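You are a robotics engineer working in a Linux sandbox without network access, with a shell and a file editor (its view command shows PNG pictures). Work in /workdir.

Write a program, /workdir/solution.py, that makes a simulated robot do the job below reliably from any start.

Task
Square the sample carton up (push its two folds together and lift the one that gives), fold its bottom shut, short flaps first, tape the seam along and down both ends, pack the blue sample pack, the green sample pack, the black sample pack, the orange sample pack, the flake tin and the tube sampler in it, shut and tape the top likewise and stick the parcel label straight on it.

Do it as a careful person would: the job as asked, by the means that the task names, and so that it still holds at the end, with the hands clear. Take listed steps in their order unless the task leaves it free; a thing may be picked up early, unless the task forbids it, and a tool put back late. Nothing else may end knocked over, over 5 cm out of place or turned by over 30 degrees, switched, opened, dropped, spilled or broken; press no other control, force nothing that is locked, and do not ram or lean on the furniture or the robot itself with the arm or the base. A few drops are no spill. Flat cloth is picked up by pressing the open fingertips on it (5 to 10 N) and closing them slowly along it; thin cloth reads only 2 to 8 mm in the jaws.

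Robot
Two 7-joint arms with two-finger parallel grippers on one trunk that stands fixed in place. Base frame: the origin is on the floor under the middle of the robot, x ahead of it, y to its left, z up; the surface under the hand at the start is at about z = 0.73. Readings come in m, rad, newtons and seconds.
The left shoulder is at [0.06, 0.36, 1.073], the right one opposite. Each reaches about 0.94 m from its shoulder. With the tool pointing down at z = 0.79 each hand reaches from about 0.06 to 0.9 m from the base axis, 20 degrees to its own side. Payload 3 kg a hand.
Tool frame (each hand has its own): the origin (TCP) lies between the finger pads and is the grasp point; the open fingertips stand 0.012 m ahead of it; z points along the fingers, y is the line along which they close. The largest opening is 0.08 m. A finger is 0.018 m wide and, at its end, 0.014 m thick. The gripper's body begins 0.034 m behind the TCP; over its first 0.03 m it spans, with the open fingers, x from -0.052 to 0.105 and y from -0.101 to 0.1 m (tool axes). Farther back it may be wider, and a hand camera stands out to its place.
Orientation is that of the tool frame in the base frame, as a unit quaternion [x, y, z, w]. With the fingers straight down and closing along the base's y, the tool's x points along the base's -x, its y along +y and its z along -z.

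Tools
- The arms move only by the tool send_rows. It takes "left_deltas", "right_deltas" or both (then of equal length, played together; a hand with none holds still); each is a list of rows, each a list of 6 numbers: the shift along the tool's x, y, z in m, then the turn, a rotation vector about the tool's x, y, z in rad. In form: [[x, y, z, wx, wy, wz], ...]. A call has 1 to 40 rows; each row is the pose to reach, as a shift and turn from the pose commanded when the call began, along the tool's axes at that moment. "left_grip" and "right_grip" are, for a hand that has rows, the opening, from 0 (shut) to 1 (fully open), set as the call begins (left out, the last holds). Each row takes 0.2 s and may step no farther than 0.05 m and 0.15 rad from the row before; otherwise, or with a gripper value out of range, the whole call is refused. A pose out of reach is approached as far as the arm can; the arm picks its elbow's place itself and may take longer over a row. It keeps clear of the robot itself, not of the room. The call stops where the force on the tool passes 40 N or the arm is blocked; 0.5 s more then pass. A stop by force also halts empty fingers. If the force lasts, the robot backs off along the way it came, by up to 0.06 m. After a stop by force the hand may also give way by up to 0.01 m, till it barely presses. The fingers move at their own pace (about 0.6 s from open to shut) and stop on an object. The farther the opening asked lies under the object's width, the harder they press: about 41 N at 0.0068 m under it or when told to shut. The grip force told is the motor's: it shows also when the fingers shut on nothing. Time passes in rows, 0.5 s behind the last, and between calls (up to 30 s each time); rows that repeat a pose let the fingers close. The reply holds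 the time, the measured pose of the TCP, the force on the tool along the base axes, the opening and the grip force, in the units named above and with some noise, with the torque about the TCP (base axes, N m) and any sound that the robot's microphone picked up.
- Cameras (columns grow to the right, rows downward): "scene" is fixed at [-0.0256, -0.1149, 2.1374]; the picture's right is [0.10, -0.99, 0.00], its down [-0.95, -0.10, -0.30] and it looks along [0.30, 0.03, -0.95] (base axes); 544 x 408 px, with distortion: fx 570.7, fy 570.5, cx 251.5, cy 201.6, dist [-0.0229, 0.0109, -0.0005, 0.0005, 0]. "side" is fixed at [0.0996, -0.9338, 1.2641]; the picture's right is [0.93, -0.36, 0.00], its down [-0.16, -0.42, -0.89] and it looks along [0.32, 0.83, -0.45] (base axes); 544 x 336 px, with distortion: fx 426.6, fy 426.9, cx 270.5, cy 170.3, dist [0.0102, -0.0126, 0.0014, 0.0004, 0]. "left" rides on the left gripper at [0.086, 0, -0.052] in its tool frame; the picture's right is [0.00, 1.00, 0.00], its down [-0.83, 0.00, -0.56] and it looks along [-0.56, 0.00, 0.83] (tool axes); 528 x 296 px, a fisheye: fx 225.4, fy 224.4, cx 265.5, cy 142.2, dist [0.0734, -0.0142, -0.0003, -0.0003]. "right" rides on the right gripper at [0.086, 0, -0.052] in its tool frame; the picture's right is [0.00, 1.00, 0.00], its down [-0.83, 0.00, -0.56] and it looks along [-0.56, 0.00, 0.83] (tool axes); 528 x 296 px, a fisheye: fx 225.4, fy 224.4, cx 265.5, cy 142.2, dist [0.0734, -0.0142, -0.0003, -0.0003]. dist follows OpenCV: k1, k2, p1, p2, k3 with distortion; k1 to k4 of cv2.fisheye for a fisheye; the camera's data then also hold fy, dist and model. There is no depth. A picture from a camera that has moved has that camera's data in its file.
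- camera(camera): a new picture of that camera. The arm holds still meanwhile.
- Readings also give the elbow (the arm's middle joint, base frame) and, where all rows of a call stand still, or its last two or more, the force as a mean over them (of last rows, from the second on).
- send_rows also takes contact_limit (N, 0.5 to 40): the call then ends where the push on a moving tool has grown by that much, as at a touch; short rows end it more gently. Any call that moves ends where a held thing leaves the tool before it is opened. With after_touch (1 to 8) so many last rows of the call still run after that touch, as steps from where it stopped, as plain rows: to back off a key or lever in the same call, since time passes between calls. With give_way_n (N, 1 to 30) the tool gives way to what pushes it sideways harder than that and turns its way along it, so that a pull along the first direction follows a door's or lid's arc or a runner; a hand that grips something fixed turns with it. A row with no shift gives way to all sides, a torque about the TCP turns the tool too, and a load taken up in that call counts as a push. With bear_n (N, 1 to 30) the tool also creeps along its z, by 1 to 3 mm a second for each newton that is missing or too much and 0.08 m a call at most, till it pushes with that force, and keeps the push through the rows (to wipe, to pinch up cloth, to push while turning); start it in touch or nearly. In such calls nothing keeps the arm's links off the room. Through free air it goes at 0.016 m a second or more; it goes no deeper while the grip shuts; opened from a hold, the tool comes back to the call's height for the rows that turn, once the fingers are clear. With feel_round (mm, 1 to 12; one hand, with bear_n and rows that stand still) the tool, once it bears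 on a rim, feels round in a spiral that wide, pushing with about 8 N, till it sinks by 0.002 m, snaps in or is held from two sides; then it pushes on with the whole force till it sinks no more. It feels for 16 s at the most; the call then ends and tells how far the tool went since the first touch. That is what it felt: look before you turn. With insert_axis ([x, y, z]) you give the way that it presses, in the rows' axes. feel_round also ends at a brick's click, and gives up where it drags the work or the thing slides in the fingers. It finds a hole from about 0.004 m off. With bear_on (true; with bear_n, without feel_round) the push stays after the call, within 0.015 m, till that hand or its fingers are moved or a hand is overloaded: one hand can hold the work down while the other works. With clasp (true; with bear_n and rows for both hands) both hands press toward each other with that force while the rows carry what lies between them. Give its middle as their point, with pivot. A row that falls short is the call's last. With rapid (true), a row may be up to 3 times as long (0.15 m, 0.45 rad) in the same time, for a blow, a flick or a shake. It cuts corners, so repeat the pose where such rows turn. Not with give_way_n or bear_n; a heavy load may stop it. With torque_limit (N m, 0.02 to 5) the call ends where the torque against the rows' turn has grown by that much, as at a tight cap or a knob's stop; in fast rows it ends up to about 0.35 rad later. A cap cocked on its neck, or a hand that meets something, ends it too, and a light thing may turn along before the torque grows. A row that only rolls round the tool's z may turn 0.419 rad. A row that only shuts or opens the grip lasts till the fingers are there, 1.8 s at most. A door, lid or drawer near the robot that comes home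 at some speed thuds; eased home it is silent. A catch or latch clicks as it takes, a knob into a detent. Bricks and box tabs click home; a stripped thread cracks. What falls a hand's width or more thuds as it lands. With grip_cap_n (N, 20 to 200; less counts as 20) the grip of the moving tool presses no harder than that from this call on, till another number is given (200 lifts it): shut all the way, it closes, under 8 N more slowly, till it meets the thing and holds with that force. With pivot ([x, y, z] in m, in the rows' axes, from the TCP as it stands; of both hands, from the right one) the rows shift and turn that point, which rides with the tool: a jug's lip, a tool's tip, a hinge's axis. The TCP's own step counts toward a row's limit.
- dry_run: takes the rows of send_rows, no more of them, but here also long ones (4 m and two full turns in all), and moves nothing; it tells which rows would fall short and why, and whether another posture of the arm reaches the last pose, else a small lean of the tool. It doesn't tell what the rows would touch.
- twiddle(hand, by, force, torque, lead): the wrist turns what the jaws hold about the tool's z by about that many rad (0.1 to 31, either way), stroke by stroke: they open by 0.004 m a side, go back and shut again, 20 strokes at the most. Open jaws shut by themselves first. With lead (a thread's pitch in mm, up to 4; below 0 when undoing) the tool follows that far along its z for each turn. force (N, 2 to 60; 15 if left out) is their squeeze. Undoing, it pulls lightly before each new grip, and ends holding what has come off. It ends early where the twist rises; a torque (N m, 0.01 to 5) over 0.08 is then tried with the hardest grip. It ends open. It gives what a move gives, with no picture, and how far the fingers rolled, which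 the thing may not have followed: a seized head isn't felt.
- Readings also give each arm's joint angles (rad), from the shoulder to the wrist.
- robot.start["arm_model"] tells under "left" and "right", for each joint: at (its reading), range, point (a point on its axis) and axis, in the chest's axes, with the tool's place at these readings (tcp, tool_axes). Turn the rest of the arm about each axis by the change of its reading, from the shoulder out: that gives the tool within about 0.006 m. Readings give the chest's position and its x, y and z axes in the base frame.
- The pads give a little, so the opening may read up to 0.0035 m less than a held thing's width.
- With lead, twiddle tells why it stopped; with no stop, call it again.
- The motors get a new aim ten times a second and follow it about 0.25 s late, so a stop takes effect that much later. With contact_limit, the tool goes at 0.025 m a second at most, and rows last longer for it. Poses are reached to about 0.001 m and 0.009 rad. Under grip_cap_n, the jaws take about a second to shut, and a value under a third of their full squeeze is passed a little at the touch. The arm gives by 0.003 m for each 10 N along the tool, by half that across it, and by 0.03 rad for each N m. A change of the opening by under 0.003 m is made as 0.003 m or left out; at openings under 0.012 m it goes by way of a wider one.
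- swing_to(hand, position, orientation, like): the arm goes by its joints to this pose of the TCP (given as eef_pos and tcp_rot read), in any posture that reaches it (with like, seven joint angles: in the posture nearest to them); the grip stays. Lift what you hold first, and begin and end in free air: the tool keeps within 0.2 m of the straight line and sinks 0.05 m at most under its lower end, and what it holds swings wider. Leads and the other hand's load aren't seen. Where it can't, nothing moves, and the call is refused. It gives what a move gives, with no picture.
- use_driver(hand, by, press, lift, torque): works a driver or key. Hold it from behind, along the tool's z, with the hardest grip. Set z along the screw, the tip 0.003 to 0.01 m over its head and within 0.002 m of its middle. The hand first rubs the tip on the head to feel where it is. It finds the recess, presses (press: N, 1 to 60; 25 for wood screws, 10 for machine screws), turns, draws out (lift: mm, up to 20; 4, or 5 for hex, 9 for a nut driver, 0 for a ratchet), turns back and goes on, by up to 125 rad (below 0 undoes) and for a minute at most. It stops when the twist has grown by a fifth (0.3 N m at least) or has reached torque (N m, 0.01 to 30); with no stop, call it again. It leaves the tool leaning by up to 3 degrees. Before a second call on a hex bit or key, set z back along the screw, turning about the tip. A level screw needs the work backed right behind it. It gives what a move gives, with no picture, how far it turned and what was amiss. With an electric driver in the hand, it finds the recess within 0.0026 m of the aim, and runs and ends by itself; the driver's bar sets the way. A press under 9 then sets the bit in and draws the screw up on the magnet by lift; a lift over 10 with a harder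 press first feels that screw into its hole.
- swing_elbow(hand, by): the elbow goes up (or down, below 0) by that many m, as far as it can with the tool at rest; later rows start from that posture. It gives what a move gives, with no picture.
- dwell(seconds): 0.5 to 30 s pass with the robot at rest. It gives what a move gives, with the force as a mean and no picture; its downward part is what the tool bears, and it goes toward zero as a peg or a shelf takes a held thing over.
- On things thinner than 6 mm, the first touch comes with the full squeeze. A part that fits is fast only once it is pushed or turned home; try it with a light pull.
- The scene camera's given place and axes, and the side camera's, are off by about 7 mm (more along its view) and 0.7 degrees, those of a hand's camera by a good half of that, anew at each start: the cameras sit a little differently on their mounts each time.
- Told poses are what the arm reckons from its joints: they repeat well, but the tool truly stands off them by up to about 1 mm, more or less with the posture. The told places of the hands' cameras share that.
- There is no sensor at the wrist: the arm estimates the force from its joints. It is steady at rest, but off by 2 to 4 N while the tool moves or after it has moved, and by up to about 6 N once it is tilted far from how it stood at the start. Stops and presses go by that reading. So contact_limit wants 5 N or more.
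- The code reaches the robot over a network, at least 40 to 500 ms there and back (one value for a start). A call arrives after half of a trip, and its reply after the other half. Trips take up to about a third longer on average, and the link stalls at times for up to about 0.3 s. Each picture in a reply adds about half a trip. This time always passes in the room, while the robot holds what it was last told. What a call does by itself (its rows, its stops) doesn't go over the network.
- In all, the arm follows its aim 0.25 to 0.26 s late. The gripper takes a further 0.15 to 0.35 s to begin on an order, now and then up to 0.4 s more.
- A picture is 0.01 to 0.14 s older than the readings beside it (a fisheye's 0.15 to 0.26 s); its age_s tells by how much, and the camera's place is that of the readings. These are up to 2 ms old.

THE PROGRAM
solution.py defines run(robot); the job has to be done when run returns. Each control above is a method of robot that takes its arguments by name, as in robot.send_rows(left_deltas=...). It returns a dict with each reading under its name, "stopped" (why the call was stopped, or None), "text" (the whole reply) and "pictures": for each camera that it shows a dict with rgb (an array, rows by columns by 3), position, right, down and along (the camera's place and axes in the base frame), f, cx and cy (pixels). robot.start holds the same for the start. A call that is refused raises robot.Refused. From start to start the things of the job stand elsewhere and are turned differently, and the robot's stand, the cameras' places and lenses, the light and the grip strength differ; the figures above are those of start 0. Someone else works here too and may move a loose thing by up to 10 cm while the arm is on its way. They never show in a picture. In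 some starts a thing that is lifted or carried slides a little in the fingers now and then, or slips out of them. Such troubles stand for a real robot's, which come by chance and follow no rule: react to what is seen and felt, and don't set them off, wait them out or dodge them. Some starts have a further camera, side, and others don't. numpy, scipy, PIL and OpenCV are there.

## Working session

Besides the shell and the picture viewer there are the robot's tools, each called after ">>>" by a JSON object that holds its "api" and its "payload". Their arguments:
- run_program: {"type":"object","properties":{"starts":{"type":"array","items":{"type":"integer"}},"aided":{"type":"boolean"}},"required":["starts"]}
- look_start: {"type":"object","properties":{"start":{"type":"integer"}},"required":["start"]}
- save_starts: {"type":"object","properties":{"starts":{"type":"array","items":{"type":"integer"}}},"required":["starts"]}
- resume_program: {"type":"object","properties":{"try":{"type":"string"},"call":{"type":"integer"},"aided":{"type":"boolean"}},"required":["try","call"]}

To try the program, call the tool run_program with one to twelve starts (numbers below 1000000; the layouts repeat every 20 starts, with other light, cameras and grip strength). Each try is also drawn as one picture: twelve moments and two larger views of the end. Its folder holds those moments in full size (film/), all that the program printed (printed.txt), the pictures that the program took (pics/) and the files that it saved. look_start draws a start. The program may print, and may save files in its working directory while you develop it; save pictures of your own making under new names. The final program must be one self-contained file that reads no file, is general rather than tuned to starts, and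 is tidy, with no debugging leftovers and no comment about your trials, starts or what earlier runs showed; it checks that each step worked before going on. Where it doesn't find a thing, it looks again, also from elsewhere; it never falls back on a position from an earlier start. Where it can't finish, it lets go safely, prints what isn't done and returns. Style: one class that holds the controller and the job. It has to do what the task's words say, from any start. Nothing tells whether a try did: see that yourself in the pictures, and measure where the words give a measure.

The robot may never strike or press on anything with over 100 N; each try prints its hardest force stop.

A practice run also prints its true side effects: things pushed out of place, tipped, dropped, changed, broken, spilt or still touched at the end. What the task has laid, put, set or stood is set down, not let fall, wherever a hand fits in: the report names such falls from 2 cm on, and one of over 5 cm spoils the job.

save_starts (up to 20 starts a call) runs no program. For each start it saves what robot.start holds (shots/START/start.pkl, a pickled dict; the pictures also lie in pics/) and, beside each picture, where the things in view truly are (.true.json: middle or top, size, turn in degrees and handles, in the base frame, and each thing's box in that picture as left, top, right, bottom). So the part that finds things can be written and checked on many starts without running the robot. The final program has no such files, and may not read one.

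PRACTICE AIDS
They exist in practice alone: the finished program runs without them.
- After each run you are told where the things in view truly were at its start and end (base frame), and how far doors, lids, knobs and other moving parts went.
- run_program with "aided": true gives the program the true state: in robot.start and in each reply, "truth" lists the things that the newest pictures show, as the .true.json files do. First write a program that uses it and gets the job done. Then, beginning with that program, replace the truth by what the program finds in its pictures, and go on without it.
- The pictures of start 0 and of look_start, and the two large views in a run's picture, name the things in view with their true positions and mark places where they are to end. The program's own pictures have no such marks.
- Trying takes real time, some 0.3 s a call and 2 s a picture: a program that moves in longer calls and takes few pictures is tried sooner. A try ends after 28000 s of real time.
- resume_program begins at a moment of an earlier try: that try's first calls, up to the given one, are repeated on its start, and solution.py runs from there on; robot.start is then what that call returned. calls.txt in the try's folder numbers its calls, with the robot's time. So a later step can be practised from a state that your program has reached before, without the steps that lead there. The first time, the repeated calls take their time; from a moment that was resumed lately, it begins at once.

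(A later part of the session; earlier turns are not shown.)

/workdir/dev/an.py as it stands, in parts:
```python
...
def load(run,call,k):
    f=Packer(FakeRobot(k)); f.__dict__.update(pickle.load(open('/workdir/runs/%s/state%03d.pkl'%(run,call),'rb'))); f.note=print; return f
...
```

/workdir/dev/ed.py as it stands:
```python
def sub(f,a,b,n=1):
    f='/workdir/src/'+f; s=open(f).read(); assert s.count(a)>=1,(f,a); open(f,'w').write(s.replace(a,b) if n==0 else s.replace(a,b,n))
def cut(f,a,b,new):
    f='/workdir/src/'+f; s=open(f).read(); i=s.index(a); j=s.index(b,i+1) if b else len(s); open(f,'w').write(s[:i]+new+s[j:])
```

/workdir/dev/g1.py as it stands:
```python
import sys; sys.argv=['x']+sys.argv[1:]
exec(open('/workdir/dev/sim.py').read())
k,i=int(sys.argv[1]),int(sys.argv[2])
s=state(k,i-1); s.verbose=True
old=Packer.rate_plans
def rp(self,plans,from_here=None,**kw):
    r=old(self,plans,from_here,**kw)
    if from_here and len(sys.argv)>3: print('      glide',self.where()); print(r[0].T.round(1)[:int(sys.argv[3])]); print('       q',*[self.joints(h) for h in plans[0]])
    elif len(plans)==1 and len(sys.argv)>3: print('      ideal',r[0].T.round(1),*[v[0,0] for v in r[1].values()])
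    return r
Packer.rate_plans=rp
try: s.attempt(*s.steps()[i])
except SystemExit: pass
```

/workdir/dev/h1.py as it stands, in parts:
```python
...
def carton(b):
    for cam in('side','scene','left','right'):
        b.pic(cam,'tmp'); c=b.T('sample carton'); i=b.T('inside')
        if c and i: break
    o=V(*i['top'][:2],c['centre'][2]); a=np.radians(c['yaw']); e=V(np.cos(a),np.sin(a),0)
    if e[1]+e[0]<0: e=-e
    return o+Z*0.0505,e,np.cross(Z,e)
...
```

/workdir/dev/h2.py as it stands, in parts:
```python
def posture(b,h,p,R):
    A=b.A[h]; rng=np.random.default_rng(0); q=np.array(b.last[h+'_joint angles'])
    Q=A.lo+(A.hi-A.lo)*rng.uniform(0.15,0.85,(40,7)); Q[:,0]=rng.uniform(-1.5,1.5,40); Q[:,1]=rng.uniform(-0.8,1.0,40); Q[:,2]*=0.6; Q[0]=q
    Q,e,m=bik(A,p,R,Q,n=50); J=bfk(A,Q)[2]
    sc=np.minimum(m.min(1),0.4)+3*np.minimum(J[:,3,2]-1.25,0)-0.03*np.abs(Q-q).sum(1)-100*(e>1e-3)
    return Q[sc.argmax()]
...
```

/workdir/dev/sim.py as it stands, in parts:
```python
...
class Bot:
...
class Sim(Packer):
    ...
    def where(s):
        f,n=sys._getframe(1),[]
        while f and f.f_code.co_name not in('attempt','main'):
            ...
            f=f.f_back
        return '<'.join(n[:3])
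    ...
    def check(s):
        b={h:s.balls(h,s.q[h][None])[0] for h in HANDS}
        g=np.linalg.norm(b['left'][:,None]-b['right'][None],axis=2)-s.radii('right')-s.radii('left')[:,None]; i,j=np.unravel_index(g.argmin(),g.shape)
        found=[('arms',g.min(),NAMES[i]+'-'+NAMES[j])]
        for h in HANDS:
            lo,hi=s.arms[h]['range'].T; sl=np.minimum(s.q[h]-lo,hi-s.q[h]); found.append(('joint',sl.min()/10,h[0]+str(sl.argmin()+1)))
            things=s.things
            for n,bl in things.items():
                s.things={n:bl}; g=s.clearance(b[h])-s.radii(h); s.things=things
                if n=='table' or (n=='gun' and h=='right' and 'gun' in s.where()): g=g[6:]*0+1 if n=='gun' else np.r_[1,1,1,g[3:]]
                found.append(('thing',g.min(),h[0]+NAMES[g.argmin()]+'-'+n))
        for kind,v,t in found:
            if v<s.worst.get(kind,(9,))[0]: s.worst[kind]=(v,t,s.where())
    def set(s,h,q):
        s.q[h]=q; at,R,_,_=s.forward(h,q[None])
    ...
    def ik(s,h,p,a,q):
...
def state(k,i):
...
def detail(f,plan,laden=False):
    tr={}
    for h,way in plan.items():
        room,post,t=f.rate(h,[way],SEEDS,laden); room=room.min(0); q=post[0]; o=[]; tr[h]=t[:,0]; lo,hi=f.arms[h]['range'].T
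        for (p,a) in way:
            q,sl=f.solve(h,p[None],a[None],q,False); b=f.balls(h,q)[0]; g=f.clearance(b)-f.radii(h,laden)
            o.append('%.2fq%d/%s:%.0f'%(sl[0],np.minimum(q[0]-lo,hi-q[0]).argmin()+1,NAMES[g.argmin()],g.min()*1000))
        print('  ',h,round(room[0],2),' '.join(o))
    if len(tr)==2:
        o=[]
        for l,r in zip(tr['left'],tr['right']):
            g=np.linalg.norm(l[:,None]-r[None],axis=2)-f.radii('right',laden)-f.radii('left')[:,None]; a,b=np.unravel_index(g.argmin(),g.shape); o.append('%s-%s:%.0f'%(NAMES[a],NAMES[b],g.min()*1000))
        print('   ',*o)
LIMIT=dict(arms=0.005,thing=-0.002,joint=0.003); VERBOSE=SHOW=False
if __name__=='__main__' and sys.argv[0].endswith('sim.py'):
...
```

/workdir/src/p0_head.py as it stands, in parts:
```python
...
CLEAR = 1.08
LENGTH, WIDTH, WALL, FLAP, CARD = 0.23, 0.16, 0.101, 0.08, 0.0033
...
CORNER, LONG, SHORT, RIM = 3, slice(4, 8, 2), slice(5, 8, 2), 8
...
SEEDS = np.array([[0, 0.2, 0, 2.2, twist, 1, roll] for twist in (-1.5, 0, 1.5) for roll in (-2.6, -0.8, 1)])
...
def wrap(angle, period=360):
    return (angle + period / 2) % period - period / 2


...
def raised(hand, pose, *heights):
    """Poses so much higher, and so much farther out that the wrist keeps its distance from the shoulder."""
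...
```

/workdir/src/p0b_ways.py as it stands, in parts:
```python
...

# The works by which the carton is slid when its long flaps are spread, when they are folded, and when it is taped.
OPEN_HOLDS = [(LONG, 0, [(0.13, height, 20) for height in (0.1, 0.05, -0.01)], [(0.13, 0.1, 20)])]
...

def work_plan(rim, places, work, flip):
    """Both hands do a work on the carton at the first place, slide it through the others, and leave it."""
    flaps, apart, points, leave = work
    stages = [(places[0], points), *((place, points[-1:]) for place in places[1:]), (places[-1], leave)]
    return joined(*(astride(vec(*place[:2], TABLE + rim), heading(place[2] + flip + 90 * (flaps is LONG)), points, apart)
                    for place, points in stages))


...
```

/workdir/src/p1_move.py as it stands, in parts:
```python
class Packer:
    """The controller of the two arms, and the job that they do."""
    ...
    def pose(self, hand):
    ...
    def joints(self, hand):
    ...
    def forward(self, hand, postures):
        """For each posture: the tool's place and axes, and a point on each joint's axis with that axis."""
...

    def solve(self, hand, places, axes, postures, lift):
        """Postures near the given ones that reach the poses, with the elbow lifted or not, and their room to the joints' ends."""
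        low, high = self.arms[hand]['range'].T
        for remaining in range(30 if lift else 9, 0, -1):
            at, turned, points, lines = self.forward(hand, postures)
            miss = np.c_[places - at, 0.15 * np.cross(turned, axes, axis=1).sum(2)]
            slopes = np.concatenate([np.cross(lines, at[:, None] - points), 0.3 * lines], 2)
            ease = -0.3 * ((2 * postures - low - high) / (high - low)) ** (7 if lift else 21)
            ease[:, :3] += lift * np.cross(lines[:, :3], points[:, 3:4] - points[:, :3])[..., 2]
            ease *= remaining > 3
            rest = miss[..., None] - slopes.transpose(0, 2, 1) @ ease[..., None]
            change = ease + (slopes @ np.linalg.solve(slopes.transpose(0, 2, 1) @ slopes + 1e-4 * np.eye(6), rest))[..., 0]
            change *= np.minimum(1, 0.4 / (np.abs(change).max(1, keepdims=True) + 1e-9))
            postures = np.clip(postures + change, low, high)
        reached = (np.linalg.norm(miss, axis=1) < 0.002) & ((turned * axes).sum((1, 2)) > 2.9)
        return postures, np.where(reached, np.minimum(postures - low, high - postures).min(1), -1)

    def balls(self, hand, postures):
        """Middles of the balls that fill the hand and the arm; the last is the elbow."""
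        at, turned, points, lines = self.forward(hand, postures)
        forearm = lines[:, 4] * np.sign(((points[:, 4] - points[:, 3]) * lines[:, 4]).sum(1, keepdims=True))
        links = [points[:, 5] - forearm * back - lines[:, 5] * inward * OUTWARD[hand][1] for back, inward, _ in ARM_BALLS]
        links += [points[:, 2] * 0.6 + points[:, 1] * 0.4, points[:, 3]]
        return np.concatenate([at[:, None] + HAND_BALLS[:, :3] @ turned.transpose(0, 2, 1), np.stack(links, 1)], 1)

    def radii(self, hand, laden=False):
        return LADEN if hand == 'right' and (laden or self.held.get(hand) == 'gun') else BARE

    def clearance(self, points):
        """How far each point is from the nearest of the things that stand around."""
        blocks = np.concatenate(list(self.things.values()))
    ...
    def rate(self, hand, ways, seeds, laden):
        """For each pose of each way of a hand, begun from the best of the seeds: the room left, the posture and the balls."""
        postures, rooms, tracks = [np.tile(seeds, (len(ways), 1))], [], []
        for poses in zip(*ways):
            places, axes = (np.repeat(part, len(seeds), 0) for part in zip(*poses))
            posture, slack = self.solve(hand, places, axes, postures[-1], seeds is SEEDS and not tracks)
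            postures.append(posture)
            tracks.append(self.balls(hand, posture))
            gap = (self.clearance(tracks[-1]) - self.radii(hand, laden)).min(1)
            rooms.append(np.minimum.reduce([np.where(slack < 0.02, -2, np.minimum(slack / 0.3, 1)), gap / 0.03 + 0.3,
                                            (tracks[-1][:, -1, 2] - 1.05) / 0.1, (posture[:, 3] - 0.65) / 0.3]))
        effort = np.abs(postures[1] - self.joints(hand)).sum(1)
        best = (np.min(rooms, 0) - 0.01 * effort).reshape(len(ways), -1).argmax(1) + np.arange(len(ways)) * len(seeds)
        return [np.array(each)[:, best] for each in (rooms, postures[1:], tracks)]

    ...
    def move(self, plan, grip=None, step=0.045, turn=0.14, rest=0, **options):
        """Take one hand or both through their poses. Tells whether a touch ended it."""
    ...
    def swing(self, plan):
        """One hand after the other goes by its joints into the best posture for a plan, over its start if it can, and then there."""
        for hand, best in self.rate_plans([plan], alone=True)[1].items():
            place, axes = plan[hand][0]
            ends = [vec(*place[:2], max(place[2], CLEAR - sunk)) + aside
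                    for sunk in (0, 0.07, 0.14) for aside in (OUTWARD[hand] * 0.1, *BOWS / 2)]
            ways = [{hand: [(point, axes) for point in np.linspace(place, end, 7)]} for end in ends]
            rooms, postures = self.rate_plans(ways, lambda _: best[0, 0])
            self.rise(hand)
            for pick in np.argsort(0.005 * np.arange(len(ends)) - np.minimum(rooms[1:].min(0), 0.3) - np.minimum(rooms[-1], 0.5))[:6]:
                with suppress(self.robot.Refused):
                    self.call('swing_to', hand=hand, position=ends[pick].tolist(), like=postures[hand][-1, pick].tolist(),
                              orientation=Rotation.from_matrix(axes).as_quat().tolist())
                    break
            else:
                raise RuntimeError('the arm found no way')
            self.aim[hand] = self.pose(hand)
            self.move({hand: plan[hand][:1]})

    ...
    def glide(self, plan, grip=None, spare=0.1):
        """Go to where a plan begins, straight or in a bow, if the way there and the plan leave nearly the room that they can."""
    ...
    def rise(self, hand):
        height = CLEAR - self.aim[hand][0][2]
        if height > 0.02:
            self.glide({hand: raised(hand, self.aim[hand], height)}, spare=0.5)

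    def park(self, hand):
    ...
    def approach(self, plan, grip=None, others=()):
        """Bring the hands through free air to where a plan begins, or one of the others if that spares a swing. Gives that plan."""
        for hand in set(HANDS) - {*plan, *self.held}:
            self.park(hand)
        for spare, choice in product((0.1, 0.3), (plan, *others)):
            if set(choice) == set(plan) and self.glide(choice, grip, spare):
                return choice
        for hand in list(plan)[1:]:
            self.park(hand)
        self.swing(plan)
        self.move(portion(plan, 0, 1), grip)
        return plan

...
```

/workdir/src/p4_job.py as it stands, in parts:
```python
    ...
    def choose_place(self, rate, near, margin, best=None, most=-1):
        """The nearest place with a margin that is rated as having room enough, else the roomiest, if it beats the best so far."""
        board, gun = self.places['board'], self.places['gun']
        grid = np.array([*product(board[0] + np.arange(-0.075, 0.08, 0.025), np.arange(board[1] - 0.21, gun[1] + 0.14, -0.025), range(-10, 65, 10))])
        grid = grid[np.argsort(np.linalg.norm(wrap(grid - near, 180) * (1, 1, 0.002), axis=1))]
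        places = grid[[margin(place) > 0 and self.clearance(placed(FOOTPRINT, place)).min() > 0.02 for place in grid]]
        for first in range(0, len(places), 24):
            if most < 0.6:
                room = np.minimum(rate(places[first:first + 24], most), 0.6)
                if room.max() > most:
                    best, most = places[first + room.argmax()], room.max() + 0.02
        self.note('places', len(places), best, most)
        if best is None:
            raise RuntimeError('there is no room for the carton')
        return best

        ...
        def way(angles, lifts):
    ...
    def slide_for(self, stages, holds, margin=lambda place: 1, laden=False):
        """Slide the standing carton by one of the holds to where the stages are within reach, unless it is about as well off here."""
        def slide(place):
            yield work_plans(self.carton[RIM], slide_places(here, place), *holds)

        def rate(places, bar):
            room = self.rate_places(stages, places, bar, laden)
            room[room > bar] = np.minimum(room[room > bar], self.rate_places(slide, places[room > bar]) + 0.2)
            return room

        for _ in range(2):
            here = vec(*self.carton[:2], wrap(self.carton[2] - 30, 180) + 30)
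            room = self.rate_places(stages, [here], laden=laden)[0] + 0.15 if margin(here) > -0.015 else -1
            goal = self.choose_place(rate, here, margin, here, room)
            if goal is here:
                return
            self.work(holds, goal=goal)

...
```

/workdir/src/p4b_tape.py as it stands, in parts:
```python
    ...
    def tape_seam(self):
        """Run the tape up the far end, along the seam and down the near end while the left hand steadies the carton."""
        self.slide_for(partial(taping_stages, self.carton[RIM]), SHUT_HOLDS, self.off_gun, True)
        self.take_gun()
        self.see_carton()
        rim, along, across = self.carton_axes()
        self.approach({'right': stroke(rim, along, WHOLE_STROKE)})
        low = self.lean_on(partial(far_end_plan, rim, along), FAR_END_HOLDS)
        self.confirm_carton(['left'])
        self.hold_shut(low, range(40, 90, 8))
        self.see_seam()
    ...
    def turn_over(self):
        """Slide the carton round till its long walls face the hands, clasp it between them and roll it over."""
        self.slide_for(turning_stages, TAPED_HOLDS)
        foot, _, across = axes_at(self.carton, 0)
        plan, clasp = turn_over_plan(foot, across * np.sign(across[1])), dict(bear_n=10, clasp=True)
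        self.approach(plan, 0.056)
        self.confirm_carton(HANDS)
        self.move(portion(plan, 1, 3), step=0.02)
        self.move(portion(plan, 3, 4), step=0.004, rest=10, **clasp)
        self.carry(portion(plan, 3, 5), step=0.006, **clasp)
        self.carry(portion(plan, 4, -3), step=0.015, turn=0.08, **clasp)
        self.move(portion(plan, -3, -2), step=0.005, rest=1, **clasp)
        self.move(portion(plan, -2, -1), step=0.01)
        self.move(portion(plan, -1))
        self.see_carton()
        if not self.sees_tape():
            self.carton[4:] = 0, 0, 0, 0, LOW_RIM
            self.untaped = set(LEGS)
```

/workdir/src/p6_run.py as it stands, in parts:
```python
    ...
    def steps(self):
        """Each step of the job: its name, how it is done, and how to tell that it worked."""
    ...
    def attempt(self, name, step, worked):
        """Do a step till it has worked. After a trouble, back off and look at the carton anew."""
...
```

```bash
cd /workdir; cat > /tmp/t2.py <<'E'
import sys; sys.argv=['x']
exec(open('/workdir/dev/sim.py').read())
old=Packer.swing
def sw(self,plan):
    b={h:self.joints(h) for h in plan}; old(self,plan)
    for h in plan: print('  ',self.where(),h,'carton',self.carton[:3],'\n      from',b[h],'to',self.joints(h),'tcp',self.pose(h)[0],'elbow',self.balls(h,self.joints(h)[None])[0,-1])
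Packer.swing=sw
for k,i in ((1,7),(1,9),(1,16),(2,17),(3,7),(3,16),(5,17),(5,18),(6,16),(7,10)):
    s=state(k,i-1); print(k,i)
    try: s.attempt(*s.steps()[i])
    except SystemExit: pass
E
python3 /tmp/t2.py
```

```text
1 7
   sw<approach<turn_over left carton [ 0.383 -0.075 60.   ] 
      from [ 0.808 -0.432  0.079  2.409  0.036  1.163 -0.182] to [ 0.052 -0.55   1.388  2.846 -2.135  0.733 -3.154] tcp [ 0.265 -0.007  0.953] elbow [-0.097  0.287  1.35 ]
   sw<approach<turn_over right carton [ 0.383 -0.075 60.   ] 
      from [-0.298 -0.523 -0.064  2.512 -0.035  1.152 -0.34 ] to [ 0.005  0.663  0.165  1.693  0.685  1.972 -2.578] tcp [ 0.502 -0.143  0.953] elbow [ 0.318 -0.345  1.272]
1 9
   sw<approach<begin left carton [ 0.358 -0.075 30.   ] 
      from [-1.234  0.658  2.139  2.44  -0.595  1.168 -0.296] to [-0.726 -0.361  1.931  2.231 -0.009  0.84   1.747] tcp [ 0.277 -0.122  0.955] elbow [0.007 0.21  1.358]
   sw<approach<begin right carton [ 0.358 -0.075 30.   ] 
      from [ 0.058 -0.563 -0.38   2.507 -0.216  1.174 -0.182] to [ 0.22   0.234  0.499  2.068 -0.045  1.21  -2.916] tcp [ 0.44  -0.028  0.955] elbow [ 0.192 -0.29   1.364]
1 16
   sw<approach<fold_top left carton [ 0.358 -0.1   30.   ] 
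      from [ 0.494  0.349  0.467  1.833  0.145  1.385 -0.197] to [-0.765 -0.421  2.081  2.056  0.354  0.929  1.653] tcp [ 0.182 -0.202  0.966] elbow [-0.01   0.193  1.345]
   sw<approach<fold_top right carton [ 0.358 -0.1   30.   ] 
      from [-0.447 -0.523  0.068  2.512  0.037  1.152 -0.403] to [ 0.406  0.316  0.261  1.924 -0.081  1.001 -2.961] tcp [0.535 0.002 0.966] elbow [ 0.211 -0.272  1.349]
2 17
   sw<approach<begin left carton [ 0.344 -0.105 30.   ] 
      from [ 1.339 -0.332 -0.446  2.437 -0.166  1.012 -0.567] to [ 1.022 -0.197  0.143  2.777  0.949  0.051 -0.791] tcp [ 0.297 -0.021  0.964] elbow [0.059 0.338 1.399]
   sw<approach<begin right carton [ 0.344 -0.105 30.   ] 
      from [-0.372 -0.522  0.002  2.512  0.001  1.151 -0.371] to [ 0.157 -0.315  0.134  2.723  0.736  0.932 -2.345] tcp [ 0.391 -0.188  0.964] elbow [ 0.038 -0.352  1.399]
   sw<approach<begin left carton [ 0.344 -0.08  60.   ] 
      from [ 2.862  0.154 -1.62   2.318  2.862 -0.38  -2.107] to [ 0.88  -0.359 -0.044  2.496 -0.018  1.005 -0.722] tcp [0.344 0.047 1.055] elbow [0.041 0.388 1.398]
   sw<approach<begin right carton [ 0.344 -0.08  60.   ] 
      from [-0.637 -0.537  0.237  2.51   0.132  1.159 -0.485] to [ 0.342 -0.718  0.147  2.762  0.109  1.095 -1.168] tcp [ 0.344 -0.207  1.055] elbow [-0.082 -0.398  1.365]
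3 7
   sw<approach<begin left carton [ 0.504  0.    30.   ] 
      from [ 0.976 -0.159 -0.634  2.825  2.312  0.957  0.262] to [ 0.572 -0.306  0.009  2.297  0.003  1.151 -0.468] tcp [0.441 0.11  1.111] elbow [0.046 0.369 1.399]
   sw<approach<begin right carton [ 0.504  0.    30.   ] 
      from [-0.162 -0.531 -0.186  2.51  -0.103  1.157 -0.282] to [ 0.572 -0.307  0.008  2.297  0.003  1.151 -0.469] tcp [ 0.441 -0.11   1.111] elbow [ 0.045 -0.368  1.399]
3 16
   sw<approach<fold_top left carton [ 0.479 -0.05  10.   ] 
      from [ 0.085 -0.269  0.591  2.366  0.176  1.007 -0.483] to [ 0.252 -0.024  0.882  2.39  -0.098  0.746  1.38 ] tcp [ 0.278 -0.085  0.966] elbow [0.087 0.287 1.39 ]
   sw<approach<fold_top right carton [ 0.479 -0.05  10.   ] 
      from [-0.005 -0.552 -0.325  2.508 -0.183  1.168 -0.212] to [ 0.293  0.673  0.283  1.368 -0.155  1.208 -2.73 ] tcp [ 0.68  -0.015  0.966] elbow [ 0.301 -0.263  1.271]
5 17
   sw<approach<begin left carton [ 0.353 -0.125 50.   ] 
      from [-0.074  0.081  1.394  2.306  2.406 -0.406 -1.882] to [ 0.269 -0.281  0.59   2.371  0.183  1.014 -0.827] tcp [0.353 0.001 1.055] elbow [0.027 0.322 1.396]
   sw<approach<begin right carton [ 0.353 -0.125 50.   ] 
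      from [-0.418 -0.522  0.042  2.512  0.023  1.151 -0.391] to [ 0.233 -0.758  0.114  2.788  0.087  1.11  -1.294] tcp [ 0.353 -0.252  1.055] elbow [-0.096 -0.387  1.359]
5 18
   sw<approach<begin right carton [ 0.353 -0.125 50.   ] 
      from [-0.402 -0.381 -0.058  2.839  1.102  0.285  0.064] to [ 0.313 -0.348  0.269  2.465 -0.018  1.345 -1.885] tcp [ 0.366 -0.172  1.041] elbow [ 0.022 -0.349  1.397]
6 16
   sw<approach<fold_top left carton [  0.432  -0.148 -10.   ] 
      from [ 0.778  0.656  0.25   1.299 -0.141  1.695 -0.774] to [-0.111 -0.022  1.351  2.384 -0.083  0.722  1.127] tcp [ 0.231 -0.113  0.966] elbow [0.08  0.281 1.389]
   sw<approach<fold_top right carton [  0.432  -0.148 -10.   ] 
      from [-0.263 -0.524 -0.097  2.512 -0.053  1.152 -0.325] to [-0.196  0.35   0.524  1.922 -0.157  0.997 -2.568] tcp [ 0.633 -0.183  0.966] elbow [ 0.24  -0.354  1.345]
7 10
   sw<approach<begin left carton [ 0.492 -0.012 50.   ] 
      from [-0.42   0.286  1.345  2.303  2.424 -0.524 -2.387] to [ 0.116 -0.297  0.481  2.408  0.161  1.004 -0.555] tcp [0.429 0.098 1.052] elbow [0.033 0.325 1.396]
   sw<approach<begin right carton [ 0.492 -0.012 50.   ] 
      from [-0.255 -0.526 -0.104  2.512 -0.057  1.153 -0.322] to [ 0.587 -0.305 -0.013  2.452 -0.004  0.995 -0.47 ] tcp [ 0.429 -0.122  1.052] elbow [ 0.047 -0.37   1.399]
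   sw<approach<take_goods left carton [ 0.492 -0.012 50.   ] 
      from [-0.114 -0.156  0.377  2.505 -0.41   1.128 -0.729] to [ 0.553 -0.326 -0.155  2.929 -0.55   0.759 -0.715] tcp [0.344 0.273 0.893] elbow [0.047 0.383 1.398]
```

```bash
cd /workdir; cat > /tmp/t3.py <<'E'
import sys,glob; sys.argv=['x']
exec(open('/workdir/dev/sim.py').read())
rows=[]
for d in sorted(glob.glob('/workdir/runs/076_*')):
    s=Sim(Bot(int(d.split('start')[1]))); f=open(d+'/ik.pkl','rb')
    while True:
        try: h,q0,aim,deltas,q1=pickle.load(f)
        except EOFError: break
        if np.abs(q1-q0).max()<0.6: continue
        q=q0
        for r in np.array(deltas): q,e=s.ik(h,aim[0]+aim[1]@r[:3],aim[1]@Rotation.from_rotvec(r[3:]).as_matrix(),q)
        rows.append((np.abs(q-q1).max(),np.abs(q1-q0).max(),h,q0,q1,q))
rows.sort(key=lambda r:-r[0]); print(len(rows),np.percentile([r[0] for r in rows],(50,75,90,97)))
for r in rows[:14]: print('%.2f %.2f'%r[:2],*r[2:])
Q=np.array([r[4] for r in rows]); print(np.percentile(Q,(0,2,50,98,100),axis=0))
E
python3 /tmp/t3.py
```

```text
501 [0.016 0.028 0.051 0.101]
3.08 1.49 right [-0.681 -0.433  0.6    3.028  0.496  0.532 -0.627] [-1.857 -0.724  2.093  2.81   1.679  0.614 -1.361] [-0.656  0.319  0.114  2.819 -1.4    0.036  0.827]
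2.85 1.98 right [ 0.894 -0.96  -0.258  2.73  -0.213  1.361 -0.255] [-1.091 -1.728  0.841  3.037  1.614  2.279 -1.887] [ 0.89  -1.728 -2.011  3.037 -0.878  0.705 -1.141]
2.55 1.79 right [-0.333 -0.866  0.087  2.712  0.063  1.3   -0.326] [-1.637 -0.794  1.874  2.864  1.606  0.749 -1.276] [-0.918  0.161  0.427  2.947 -0.939  0.082  0.416]
1.07 1.66 right [ 0.55  -0.511 -0.002  2.567  0.     1.087 -0.503] [ 0.663 -0.073  0.848  2.777 -1.559  1.522  1.157] [ 0.032 -1.144  1.576  2.85  -0.878  0.565  0.838]
1.04 1.67 right [ 0.56  -0.499 -0.019  2.557 -0.007  1.084 -0.501] [ 0.71  -0.093  0.801  2.793 -1.562  1.503  1.164] [ 0.039 -1.135  1.567  2.86  -0.907  0.564  0.859]
0.88 1.46 right [ 0.538  0.37   0.508  2.66  -2.292  1.602  1.337] [ 0.342 -0.054  0.332  2.325 -0.911  0.499 -0.122] [ 0.258  0.104  0.256  2.114 -0.032  0.927  0.008]
0.74 1.41 right [ 0.475 -0.539  0.131  2.628  0.08   1.061 -0.489] [ 1.436  0.866 -0.194  1.346 -0.826  2.213  0.817] [ 0.948  0.953  0.545  1.278 -1.183  2.505  1.   ]
0.73 1.65 left [ 0.562 -0.45   0.375  2.393  0.171  1.18  -0.206] [ 1.189 -0.438 -0.403  2.733  1.368  0.487 -1.859] [ 1.268 -0.12  -0.809  2.665  1.703  1.185 -2.594]
0.25 0.88 right [ 0.166 -1.014  0.082  2.819  0.206  1.587 -0.326] [ 0.3   -0.347  0.463  3.011  0.637  0.703 -0.326] [ 0.084 -0.393  0.714  2.998  0.768  0.76  -0.413]
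0.21 1.26 left [ 0.846 -0.22   0.119  2.834  0.503 -0.016 -0.166] [ 2.035 -0.054 -1.14   2.793  0.232 -0.171  0.016] [ 2.168 -0.065 -1.223  2.781  0.445 -0.174 -0.166]
0.20 2.04 right [-1.595  0.354  2.059  2.29   0.     1.178 -2.018] [-1.885  0.972  2.714  2.676 -0.361  1.407  0.023] [-2.085  0.914  2.86   2.681 -0.227  1.361 -0.117]
0.18 1.51 left [ 0.572  0.047 -0.086  2.079 -0.003  1.018 -0.559] [ 0.304  0.679  0.326  1.721 -0.284  0.791 -2.072] [ 0.463  0.655  0.144  1.727 -0.126  0.769 -2.161]
0.17 1.24 right [-1.243  0.023  0.937  3.021 -0.269  0.108 -0.061] [-0.73  -0.944  0.408  2.702  0.332  1.351 -0.579] [-0.902 -1.     0.529  2.685  0.445  1.406 -0.699]
0.12 0.80 left [ 0.686  0.408 -0.131  2.649  1.018  0.103 -1.89 ] [ 1.093 -0.073 -0.435  2.581  0.342  0.471 -1.086] [ 1.208 -0.078 -0.555  2.584  0.33   0.461 -1.08 ]
[[-1.885 -1.728 -1.143  1.066 -2.091 -0.185 -3.084]
 [-0.894 -0.96  -0.604  1.641 -1.37   0.099 -2.403]
 [ 0.351 -0.234  0.141  2.508  0.07   1.025 -0.361]
 [ 1.045  0.648  1.627  3.005  1.717  1.751  1.232]
 [ 2.035  1.309  2.714  3.037  2.037  2.279  1.943]]
```

```bash
cd /workdir; cat > /tmp/e5.py <<'E'
exec(open('/workdir/dev/ed.py').read())
cut('p0b_ways.py','# The works by which the carton is slid','def work_plan(','''# The works by which the carton is slid: by its long flaps when they are spread, else between two of its walls.
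OPEN_HOLDS = [(LONG, 0, [(0.13, height, 10) for height in (0.1, 0.05, -0.01)], [(0.13, 0.1, 10)])]
WALL_HOLDS = [(flaps, 0, [(wall + 0.02, 0.11, 10), (wall + 0.02, -0.02, 10), (wall + 0.007, -0.02, 10)],
               [(wall + 0.02, -0.02, 10), (wall + 0.02, 0.11, 10)]) for flaps, wall in ((LONG, WIDTH / 2 + CARD), (SHORT, LENGTH / 2 + CARD))]


''')
sub('p4b_tape.py','SHUT_HOLDS','WALL_HOLDS');sub('p4b_tape.py','TAPED_HOLDS','WALL_HOLDS');sub('p4c_pack.py','TAPED_HOLDS','WALL_HOLDS')
sub('p1_move.py','(posture[:, 3] - 0.65) / 0.3]))','(posture[:, 3] - 0.65) / 0.3, (posture[:, 5] + 0.1) / 0.5]))')
sub('p4_job.py','range(-10, 65, 10)','range(-10, 95, 10)')
sub('p4_job.py','wrap(self.carton[2] - 30, 180) + 30','wrap(self.carton[2] - 40, 180) + 40')
E
python3 /tmp/e5.py; sed -i "s/LIMIT=dict(arms=0.005,thing=-0.002,joint=0.003)/LIMIT=dict(arms=0.002,thing=-0.002,joint=0.002)/" dev/sim.py;  time python3 dev/sim.py -p 0-2 5 7 8 11 17
```

```text
## 0 ok cpu 91 slides 6
  2: place [ 0.459 -0.066 10.   ] 0.62
  6: place [ 0.434 -0.066 40.   ] 0.62; place-slide; rank 0.24 free_gun<take_gun<tape_seam; joint 0 r4 close_on_gun<take_gun<tape_seam
  7: place [ 0.359 -0.116 50.   ] 0.37; place-slide; place [ 0.359 -0.116 50.   ] 0.50; swing l; swing r; joint 0 l5 carry<turn_over
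  9: place [ 0.359 -0.066 30.   ] 0.62; place-slide; swing l; swing r
  10: place [ 0.359 -0.091 10.   ] 0.51; place-slide
  16: place [ 0.384 -0.141 10.   ] 0.62; place-slide
  17: place [ 0.359 -0.041 50.   ] 0.62; place-slide; swing r; swing l; joint 0 r4 close_on_gun<take_gun<tape_seam
## 1 FAILED 6 cpu 17 slides 1
  2: place [ 0.458 -0.05  10.   ] 0.62
  6: place [ 0.408 -0.025 50.   ] 0.62; place-slide; TROUBLE it is out of reach
## 2 ok cpu 51 slides 4
  1: swing l; swing r; arms 1 h15-a1 glide<approach<begin; joint 2 r4 square_up
  2: place [ 0.369 -0.055 10.   ] 0.62
  4: arms -34 h16-a4 glide<approach<begin; joint 1 r3 glide<approach<begin
  6: place [ 0.369 -0.055 50.   ] 0.62; place-slide; rank 0.20 free_gun<take_gun<tape_seam; joint 0 l7 stand_back<tape_seam
  7: place [ 0.394 -0.105 60.   ] 0.62; place-slide; swing l; swing r
  9: place [ 0.444 -0.105 80.   ] 0.62; place-slide
  17: place [ 0.344 -0.105 80.   ] 0.62; place-slide; rank 0.11 begin<lean_on<tape_seam; swing l; arms -6 h16-elbow swing<approach<begin
## 5 ok cpu 177 slides 6
  1: swing r; swing l; joint 0 l1 square_up
  2: place [ 0.403 -0.1    0.   ] 0.62
  6: place [ 0.403 -0.1   40.   ] 0.60; place-slide; rank 0.21 free_gun<take_gun<tape_seam
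  7: place [ 0.353 -0.15  50.   ] 0.49; place-slide; place [ 0.353 -0.15  50.   ] 0.62; swing l; swing r; joint 0 l5 carry<turn_over
  9: place [ 0.353 -0.1   20.   ] 0.62; place-slide; arms -6 h16-upper work<work<bend_flaps
  10: place [ 0.353 -0.125 10.   ] 0.62; place-slide
  16: place [ 0.378 -0.15  10.   ] 0.57; place-slide; swing l; swing r
  17: place [ 0.378 -0.175 40.   ] 0.61; place-slide; swing r; swing l
  18: swing r
## 7 ok cpu 162 slides 5
  2: place [ 0.467  0.038 20.   ] 0.62
  6: place [ 0.442  0.038 40.   ] 0.62; place-slide
  7: place [ 0.492  0.013 30.   ] 0.36; place-slide; place [ 0.492  0.013 30.   ] 0.49; swing l; swing r
  9: place [ 0.417  0.013 20.   ] 0.62; place-slide; arms -2 h16-elbow work<work<bend_flaps
  10: swing l
  16: place [ 0.442  0.063 20.   ] 0.48; place-slide; place [ 0.442  0.063 20.   ] 0.61; arms -13 a1-a1 fold_top
  17: place [ 0.417  0.063 40.   ] 0.61; place-slide
## 8 ok cpu 49 slides 4
  2: place [ 0.457 -0.064 10.   ] 0.62
  6: place [ 0.457 -0.039 40.   ] 0.62; place-slide; arms 1 h16-a5 glide<approach<begin; joint 0 r4 close_on_gun<take_gun<tape_seam
  7: place [ 0.432 -0.114 60.   ] 0.62; place-slide; swing l; swing r; joint 0 l5 carry<turn_over
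  9: place [ 0.457 -0.114 80.   ] 0.62; place-slide
  10: swing l
  17: place [ 0.407 -0.089 50.   ] 0.62; place-slide; joint 0 r4 close_on_gun<take_gun<tape_seam
## 11 ok cpu 185 slides 5
  2: place [ 0.48   0.043 20.   ] 0.62
  6: place [ 0.48   0.043 30.   ] 0.62; place-slide
  7: place [  0.405  -0.007 -10.   ] 0.40; place-slide; place [  0.405  -0.007 -10.   ] 0.53
  16: place [ 0.455  0.043 20.   ] 0.62; place-slide; place [ 0.455  0.068 20.   ] 0.57; swing l; swing r
  17: place [ 0.48   0.093 20.   ] 0.62; place-slide
## 17 ok cpu 116 slides 5
  2: place [ 0.613  0.001 30.   ] 0.62
  6: place [ 0.613  0.001 10.   ] 0.62; place-slide
  7: place [  0.563  -0.049 -10.   ] 0.54; place-slide
  9: place [  0.563  -0.074 -10.   ] 0.62; place-slide
  16: place [ 0.563 -0.049 70.   ] 0.62; place-slide; arms -32 h15-a2 fold_top
  17: place [ 0.563 -0.049 20.   ] 0.62; place-slide
Trouble in taping the bottom: it is out of reach
real	7m23.000s
user	14m5.357s
sys	0m2.647s
```

```bash
cd /workdir; python3 dev/g1.py 1 6 | tail -8 | cut -c1-200; cat > /tmp/t4.py <<'E'
import sys; A=sys.argv[1:]; sys.argv=['x']
exec(open('/workdir/dev/sim.py').read())
k,i=int(A[0]),int(A[1])
s=state(k,i-1)
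oc=Sim.call
def call(self,control,**a):
    self.worst={}; r=oc(self,control,**a)
    if self.worst: print('  ',control,self.where(),'L',self.joints('left').round(1),'R',self.joints('right').round(1),'%.0f %s'%(self.worst['arms'][0]*1000,self.worst['arms'][1]),r['text'])
    return r
Sim.call=call
old=Packer.rate_plans
def rp(self,plans,starts=None,**kw):
    r=old(self,plans,starts,**kw)
    if sys._getframe(1).f_code.co_name=='glide' and len(plans[0])==2:
        print('      ','glide' if starts else 'ideal',r[0].T.round(1)[0],*[v[0,0].round(1) for v in r[1].values()])
    return r
Packer.rate_plans=rp
try: s.attempt(*s.steps()[i])
except SystemExit: pass
E
python3 /tmp/t4.py 2 4 | cut -c1-260; python3 /tmp/t4.py 17 16 | tail -22| cut -c1-260
```

```text
     rank (120,) [1. 1. 1. 1.]
   send_rows glide<approach<begin [0.345 0.085 1.117] [ 0.423 -0.342  1.107] 
     carton [ 0.408 -0.025 50.    90.    45.    80.    45.    80.     0.181] 1
   send_rows glide<park<approach [0.42 0.5  1.1 ] [ 0.423 -0.342  1.107] 
   send_rows glide<approach<tape_seam [0.42 0.5  1.1 ] [0.514 0.104 1.204] 
     rank (180, 12, 1) [0.638 0.638 0.376 0.376]
Trouble in taping the bottom: it is out of reach
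     TROUBLE taping the bottom it is out of reach
       glide [0.7 1.  1.  1.  1.  1.  1.  1.  1.  1.  1.  1.  1.  1.  1.  1.  1.  1.  1.  1.  1.  1.  1.  1.  1.  1.  1.  1.  1.  0.5 1.  1. ] [ 0.5 -0.5  0.3  2.5  0.2  1.2 -0.3] [-1.8  0.9  2.7  2.6 -0.4  1.4  0. ]
       ideal [0.8 1.  1.  1.  0.8 1.  1.  1.  1.  1.  0.8 0.9 1.  1. ] [ 0.7 -0.2  0.5  2.4  0.   1.   1.4] [ 0.3  0.1  0.4  2.   0.   1.1 -2.7]
   send_rows glide<approach<begin L [ 0.3 -0.3  0.9  2.4  0.2  1.   1.2] R [-1.4 -0.3  1.9  2.   0.3  1.2 -2.9] -34 h16-a4 
   send_rows work<work<bend_flaps L [ 0.2 -0.2  1.   2.4  0.2  0.8  1.3] R [-1.4 -0.4  2.   2.   0.4  1.1 -3. ] -31 h16-a4 
   send_rows work<work<bend_flaps L [ 0.1 -0.3  1.1  2.5 -0.   0.7  1.4] R [-1.5 -0.4  2.   2.   0.5  1.3 -3. ] -27 h16-a4 
   send_rows work<work<bend_flaps L [-0.  -0.2  1.2  2.5 -0.2  0.7  1.5] R [-1.4 -0.3  2.   2.1  0.4  1.2 -3. ] -11 h16-a4 
   send_rows work<work<bend_flaps L [ 0.   0.3  1.1  2.4 -0.8  0.7  1.9] R [-1.5 -0.5  2.1  2.2  0.6  1.  -3.1] -10 h16-a4 
   send_rows work<work<bend_flaps L [ 0.2 -0.4  1.   2.4  0.2  1.   1.2] R [-1.5 -0.4  2.   1.9  0.4  1.3 -3. ] -15 h16-a5 
       glide [-0.2 -0.1 -0.   0.6  0.1 -0.5 -1.  -1.3 -1.3 -1.7 -1.7 -1.3 -0.7 -0.3  0.1  0.3  0.5  0.8  1. ] [ 0.2 -0.4  1.   2.4  0.2  1.   1.2] [-1.5 -0.4  2.   1.9  0.4  1.3 -3. ]
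       ideal [1.] [ 0.5 -0.5  0.3  2.5  0.2  1.2 -0.3] [ 0.5 -0.8  0.2  2.7  0.1  1.3 -0.5]
   send_rows glide<approach<begin L [ 0.6 -0.5  0.2  2.5  0.1  1.2 -0.3] R [-2.1  0.8  2.9  2.6 -0.2  1.3 -0.2] 10 h16-a4 
       ideal [1.] [ 0.4 -0.   0.2  2.2  0.   1.  -0.5] [ 0.2 -0.2  0.2  2.3  0.   1.  -0.7]
   send_rows glide<approach<begin L [ 0.9 -0.  -0.3  2.2 -0.   1.  -0.4] R [ 0.3 -0.2  0.2  2.3  0.   1.  -0.6] 45 h16-a2 
       glide [1.  1.  1.  1.  1.  1.  1.  1.  1.  1.  0.9 0.7 0.7 1.  1.  1.  1.  1.  1.  1.  0.6 1.  1.  1.  1.  1.  1.  1.  0.1 0.1 0.1 0.1 0.1 0.3 0.7] [ 0.9 -0.  -0.3  2.2 -0.   1.  -0.4] [ 0.3 -0.2  0.2  2.3  0.   1.  -0.6]
       ideal [1.  1.  1.  1.  0.8 0.8 1.  1.  1.  1.  0.6 1.  1.  1.  0.8 1.  0.7 0.8 0.8 0.7 0.7 0.7 0.7] [-0.   0.3  0.4  1.9 -0.   0.9 -1.5] [ 0.5 -0.2 -0.2  2.6  0.1  0.7 -1. ]
       glide [1.  1.  1.  1.  1.  1.  1.  1.  1.  1.  0.9 0.7 0.7 1.  1.  1.  1.  1.  1.  1.  0.6 1.  1.  1.  1.  1.  1.  1.  0.1 0.1 0.1 0.1 0.1 0.3 0.7] [ 0.9 -0.  -0.3  2.2 -0.   1.  -0.4] [ 0.3 -0.2  0.2  2.3  0.   1.  -0.6]
       ideal [1.  1.  1.  1.  0.8 0.8 1.  1.  1.  1.  0.6 1.  1.  1.  0.8 1.  0.7 0.8 0.8 0.7 0.7 0.7 0.7] [-0.   0.3  0.4  1.9 -0.   0.9 -1.5] [ 0.5 -0.2 -0.2  2.6  0.1  0.7 -1. ]
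   send_rows glide<approach<fold_top L [ 0.7  0.3 -0.3  1.9  0.2  0.9 -1.7] R [ 0.2 -0.2  0.   2.6  0.1  0.7 -1.1] 89 a1-a1 
   send_rows fold_top L [ 0.6  0.5 -0.3  2.   0.3  0.7 -1.8] R [ 0.2  0.1  0.   2.6  0.2  0.4 -1.1] 211 a2-a1 
   send_rows fold_top L [ 0.7  0.6 -0.2  1.9  0.6  0.7 -1.8] R [ 0.3  0.3  0.2  2.4  0.5  0.3 -1.2] 34 a1-a1 
   send_rows fold_top L [ 0.4  0.5  0.   2.   1.   0.9 -2.3] R [ 0.3  0.3  0.2  2.4  0.5  0.3 -1.2] 52 a1-a1 
   send_rows fold_top L [ 0.4  0.5  0.   2.   1.   0.9 -2.3] R [ 0.3  0.5  0.2  1.7 -0.   1.2 -2.3] 45 h11-h0 
   send_rows fold_top L [ 0.4  0.5  0.   2.   1.   0.9 -2.3] R [ 0.3  0.7  0.2  1.7 -0.   1.1 -2.3] 11 h6-h7 
   send_rows bear<fold_top L [ 0.4  0.5  0.   2.   1.   0.9 -2.3] R [ 0.3  0.7  0.2  1.7 -0.   1.1 -2.3] 11 h6-h7 
   send_rows fold_top L [ 0.6  0.2  0.2  2.5 -0.1  0.4  0.6] R [ 0.3  0.7  0.2  1.7 -0.   1.1 -2.3] 27 h6-h7 
   send_rows fold_top L [ 1.   0.5 -0.4  2.2 -1.  -0.   1.3] R [ 0.3  0.7  0.2  1.7 -0.   1.1 -2.3] -32 h15-a2 
   send_rows bear<fold_top L [ 1.   0.5 -0.4  2.2 -1.  -0.   1.3] R [ 0.3  0.7  0.2  1.7 -0.   1.1 -2.3] 20 h16-a2 
   send_rows fold_top L [ 1.   0.5 -0.4  2.2 -1.  -0.   1.3] R [ 0.2  0.8  0.1  1.5 -0.1  1.  -2.4] 36 h12-h12 
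   send_rows fold_top L [ 1.   0.5 -0.4  2.2 -1.  -0.   1.3] R [ 0.2  0.7  0.3  1.6  0.2  1.2 -2.5] 45 h12-h12 
   send_rows fold_top L [ 0.9  0.  -0.2  2.5 -0.8  0.3  1.1] R [ 0.2  0.7  0.3  1.2  0.2  1.6 -2.4] 56 h12-h12 
       glide [0.7 0.7 0.8 0.9 1.  1.  1.  1.  1.  1.  1.  1.  1.  1.  1. ] [ 0.9  0.  -0.2  2.5 -0.8  0.3  1.1] [ 0.2  0.7  0.3  1.2  0.2  1.6 -2.4]
       ideal [1.] [ 0.4 -0.   0.2  2.1  0.   1.  -0.5] [ 0.2 -0.2  0.2  2.3  0.   1.  -0.7]
   send_rows glide<approach<begin L [ 0.9 -0.  -0.3  2.1 -0.   1.  -0.4] R [ 0.2 -0.2  0.2  2.3  0.   1.  -0.6] 69 a1-a1 
```

```bash
cd /workdir; cat > /tmp/e6.py <<'E'
exec(open('/workdir/dev/ed.py').read())
cut('p1_move.py','    def solve(self','    def balls(self','''    def solve(self, hand, places, axes, postures, lift):
        """The postures that the given ones pass into at these poses, with the elbows lifted or not, and whether they reach them."""
        low, high = self.arms[hand]['range'].T
        for remaining in range(30 if lift else 9, 0, -1):
            at, turned, points, lines = self.forward(hand, postures)
            miss = np.c_[places - at, 0.15 * np.cross(turned, axes, axis=1).sum(2)]
            if not lift and np.abs(miss).max() < 0.001:
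                break
            slopes = np.concatenate([np.cross(lines, at[:, None] - points), 0.3 * lines], 2)
            ease = -0.3 * ((2 * postures - low - high) / (high - low)) ** 7
            ease[:, :3] += np.cross(lines[:, :3], points[:, 3:4] - points[:, :3])[..., 2]
            ease *= lift and remaining > 3
            for _ in range(2):
                rest = miss[..., None] - slopes.transpose(0, 2, 1) @ ease[..., None]
                change = ease + (slopes @ np.linalg.solve(slopes.transpose(0, 2, 1) @ slopes + 1e-4 * np.eye(6), rest))[..., 0]
                stuck = np.where(change > 0, postures >= high, postures <= low)
                slopes[stuck] = 0
                if not stuck.any():
                    break
            postures = np.clip(postures + change / np.maximum(np.abs(change).max(1, keepdims=True) / 0.4, 1), low, high)
        return postures, (np.linalg.norm(miss, axis=1) < 0.002) & ((turned * axes).sum((1, 2)) > 2.9)

    def freedom(self, hand, postures):
        """How far from awkward the postures are: 0 at worst, 1 is plenty. Other joints make up for one at its end, but not for the elbow."""
        low, high = self.arms[hand]['range'].T
        _, _, upper_roll, elbow, _, wrist, _ = postures.T
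        return np.minimum.reduce([np.clip(np.minimum(postures - low, high - postures).min(1) / 0.3, 0.3, 1), (high[3] - elbow) / 0.3,
                                  (elbow - 0.65) / 0.3, (wrist + 0.1) / 0.5, (2.2 - np.abs(upper_roll)) / 0.8])

''')
cut('p1_move.py','            posture, slack = self.solve','        effort =','''            posture, reached = self.solve(hand, places, axes, postures[-1], seeds is SEEDS and not tracks)
            postures.append(posture)
            tracks.append(self.balls(hand, posture))
            gap = (self.clearance(tracks[-1]) - self.radii(hand, laden)).min(1)
            rooms.append(np.minimum.reduce([np.where(reached, self.freedom(hand, posture), -2), gap / 0.03 + 0.3,
                                            (tracks[-1][:, -1, 2] - 1.05) / 0.1]))
''')
sub('p1_move.py','product((0.1, 0.3), (plan, *others))','product((0.1, 0.35) if set(plan) & set(self.held) else (0.1,), (plan, *others))')
sub('p1_move.py','''max(place[2], CLEAR - sunk)) + aside
                    for sunk in (0, 0.07, 0.14) for''','''max(place[2], CLEAR - sunk)) + aside
                    for sunk in (-0.06, 0, 0.07, 0.14) for''')
sub('p1_move.py','''        if height > 0.02:
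            self.glide({hand: raised(hand, self.aim[hand], height)}, spare=0.5)
''','''        way = raised(hand, self.aim[hand], *np.linspace(0, height, 4))
        if height > 0.02 and not self.glide({hand: way[-1:]}):
            self.move({hand: way})
''')
E
python3 /tmp/e6.py; sed -i "s/q,sl=f.solve(h,p\[None\],a\[None\],q,False);/q,sl=f.solve(h,p[None],a[None],q,False); sl=np.where(sl,f.freedom(h,q),-2);/" dev/sim.py; sed -i "s/sl=np.minimum(s.q\[h\]-lo,hi-s.q\[h\]); found/sl=np.minimum(s.q[h]-lo,hi-s.q[h]); sl[[0,1,2,4,5,6]]=1; found/" dev/sim.py;  time python3 dev/sim.py -p 0-2 5 7 8 11 17
```

```text
## 0 ok cpu 63 slides 5
  1: swing l; swing r
  2: place [ 0.459 -0.066 10.   ] 0.62
  6: place [ 0.434 -0.066 40.   ] 0.62; place-slide; rank 0.24 free_gun<take_gun<tape_seam; joint 0 r4 close_on_gun<take_gun<tape_seam
  7: LOW place [ 0.409 -0.091 50.   ] 0.32; place-slide; place [ 0.409 -0.091 50.   ] 0.45; swing l; swing r
  8: swing l; swing r
  9: place [ 0.434 -0.091 80.   ] 0.61; place-slide
  10: place [ 0.434 -0.116 90.   ] 0.62; place-slide; swing l
  16: arms -6 h16-a4 fold_top
  17: place [ 0.359 -0.091 70.   ] 0.62; place-slide; swing l; swing r; rank -0.08 begin<lean_on<tape_seam; arms -69 h16-elbow rise<park<stand_back; joint 0 r4 close_on_gun<take_gun<tape_seam
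## 1 FAILED 18 cpu 57 slides 4
  1: swing r; swing l
  2: place [ 0.458 -0.05  10.   ] 0.62
  6: place [ 0.358 -0.05  50.   ] 0.62; place-slide
  7: LOW place [ 0.383 -0.125 60.   ] 0.35; place-slide; place [ 0.383 -0.125 60.   ] 0.48; swing l; swing r
  9: place [ 0.408 -0.1   90.   ] 0.62; place-slide
  16: place [ 0.408 -0.1   90.   ] 0.60; swing l; swing r
  17: place [ 0.358 -0.075 70.   ] 0.62; place-slide; swing l; swing r; rank -0.16 begin<lean_on<tape_seam; arms -80 h16-elbow rise<park<stand_back
  18: TROUBLE it is out of reach
## 2 ok cpu 62 slides 4
  1: swing l; swing r
  2: place [ 0.369 -0.055 10.   ] 0.62; swing r
  4: arms 2 h16-a2 glide<approach<begin
  6: place [ 0.369 -0.055 50.   ] 0.62; place-slide; rank 0.20 free_gun<take_gun<tape_seam; arms -2 h13-g0 stand_back<tape_seam
  7: place [ 0.369 -0.13  60.   ] 0.36; place-slide; place [ 0.369 -0.13  60.   ] 0.49; swing l; swing r
  9: place [ 0.444 -0.13  80.   ] 0.62; place-slide
  10: swing l
  17: place [ 0.344 -0.105 80.   ] 0.62; place-slide; rank 0.11 begin<lean_on<tape_seam; swing l; arms -98 h16-elbow rise<park<stand_back
## 5 ok cpu 69 slides 4
  1: swing l; swing r; arms -2 h16-a2 swing<approach<begin
  2: place [ 0.403 -0.1    0.   ] 0.62; swing r
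  6: place [ 0.403 -0.1   40.   ] 0.60; place-slide; rank 0.21 free_gun<take_gun<tape_seam
  7: place [ 0.378 -0.175 60.   ] 0.36; place-slide; place [ 0.378 -0.175 60.   ] 0.49; swing l; swing r
  9: place [ 0.403 -0.15  90.   ] 0.60; place-slide
  16: place [ 0.403 -0.15  90.   ] 0.61
  17: place [ 0.378 -0.175 80.   ] 0.61; place-slide; swing l; swing r; place [ 0.378 -0.175 80.   ] 0.62; rank 0.04 begin<lean_on<tape_seam; short left 0.004 rise<park<stand_back; arms -105 a0-elbow rise<park<stand_back
## 7 ok cpu 181 slides 4
  2: place [ 0.467  0.038 20.   ] 0.62
  6: place [ 0.442  0.038 40.   ] 0.62; place-slide
  7: place [ 0.492  0.013 30.   ] 0.36; place-slide; place [ 0.492  0.013 30.   ] 0.49; swing l; swing r
  9: place [ 0.467 -0.012 70.   ] 0.59; place-slide
  10: swing l
  16: place [ 0.467 -0.012 70.   ] 0.58; swing l; swing r; arms -37 a3-h16 fold_top
  17: place [ 0.367  0.013 60.   ] 0.61; place-slide; joint 0 l4 stand_back<tape_seam
## 8 ok cpu 67 slides 4
  2: place [ 0.457 -0.064 10.   ] 0.62
  6: place [ 0.457 -0.039 40.   ] 0.62; place-slide; arms 1 h16-a5 glide<approach<begin; joint 0 r4 close_on_gun<take_gun<tape_seam
  7: place [ 0.457 -0.064 20.   ] 0.40; place-slide; place [ 0.457 -0.064 20.   ] 0.53
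  9: place [  0.432  -0.164 -10.   ] 0.62; place-slide
  10: swing l
  14: swing l
  16: place [  0.432  -0.164 -10.   ] 0.63
  17: place [ 0.407 -0.089 40.   ] 0.62; place-slide; joint 0 r4 close_on_gun<take_gun<tape_seam
## 11 ok cpu 188 slides 7
  2: place [ 0.48   0.043 20.   ] 0.62
  6: place [ 0.48   0.043 30.   ] 0.62; place-slide
  7: place [  0.405  -0.007 -10.   ] 0.40; place-slide; place [  0.405  -0.007 -10.   ] 0.53
  9: place [ 0.43   0.093 20.   ] 0.62; place-slide
  10: place [ 0.43   0.018 10.   ] 0.62; place-slide; swing l
  16: place [ 0.455  0.043 20.   ] 0.62; place-slide; place [ 0.455  0.068 20.   ] 0.57; swing l; swing r
  17: place [ 0.48   0.093 20.   ] 0.62; place-slide
## 17 ok cpu 122 slides 5
  2: place [ 0.613  0.001 30.   ] 0.62
  6: place [ 0.613  0.001 10.   ] 0.62; place-slide
  7: place [  0.563  -0.049 -10.   ] 0.54; place-slide
  9: place [  0.563  -0.074 -10.   ] 0.62; place-slide
  16: place [ 0.563 -0.049 70.   ] 0.62; place-slide; swing l; swing r; arms -40 h15-a2 fold_top
  17: place [ 0.563 -0.049 20.   ] 0.62; place-slide
Trouble in laying the label on: it is out of reach
real	7m5.446s
user	13m27.541s
sys	0m2.299s
```

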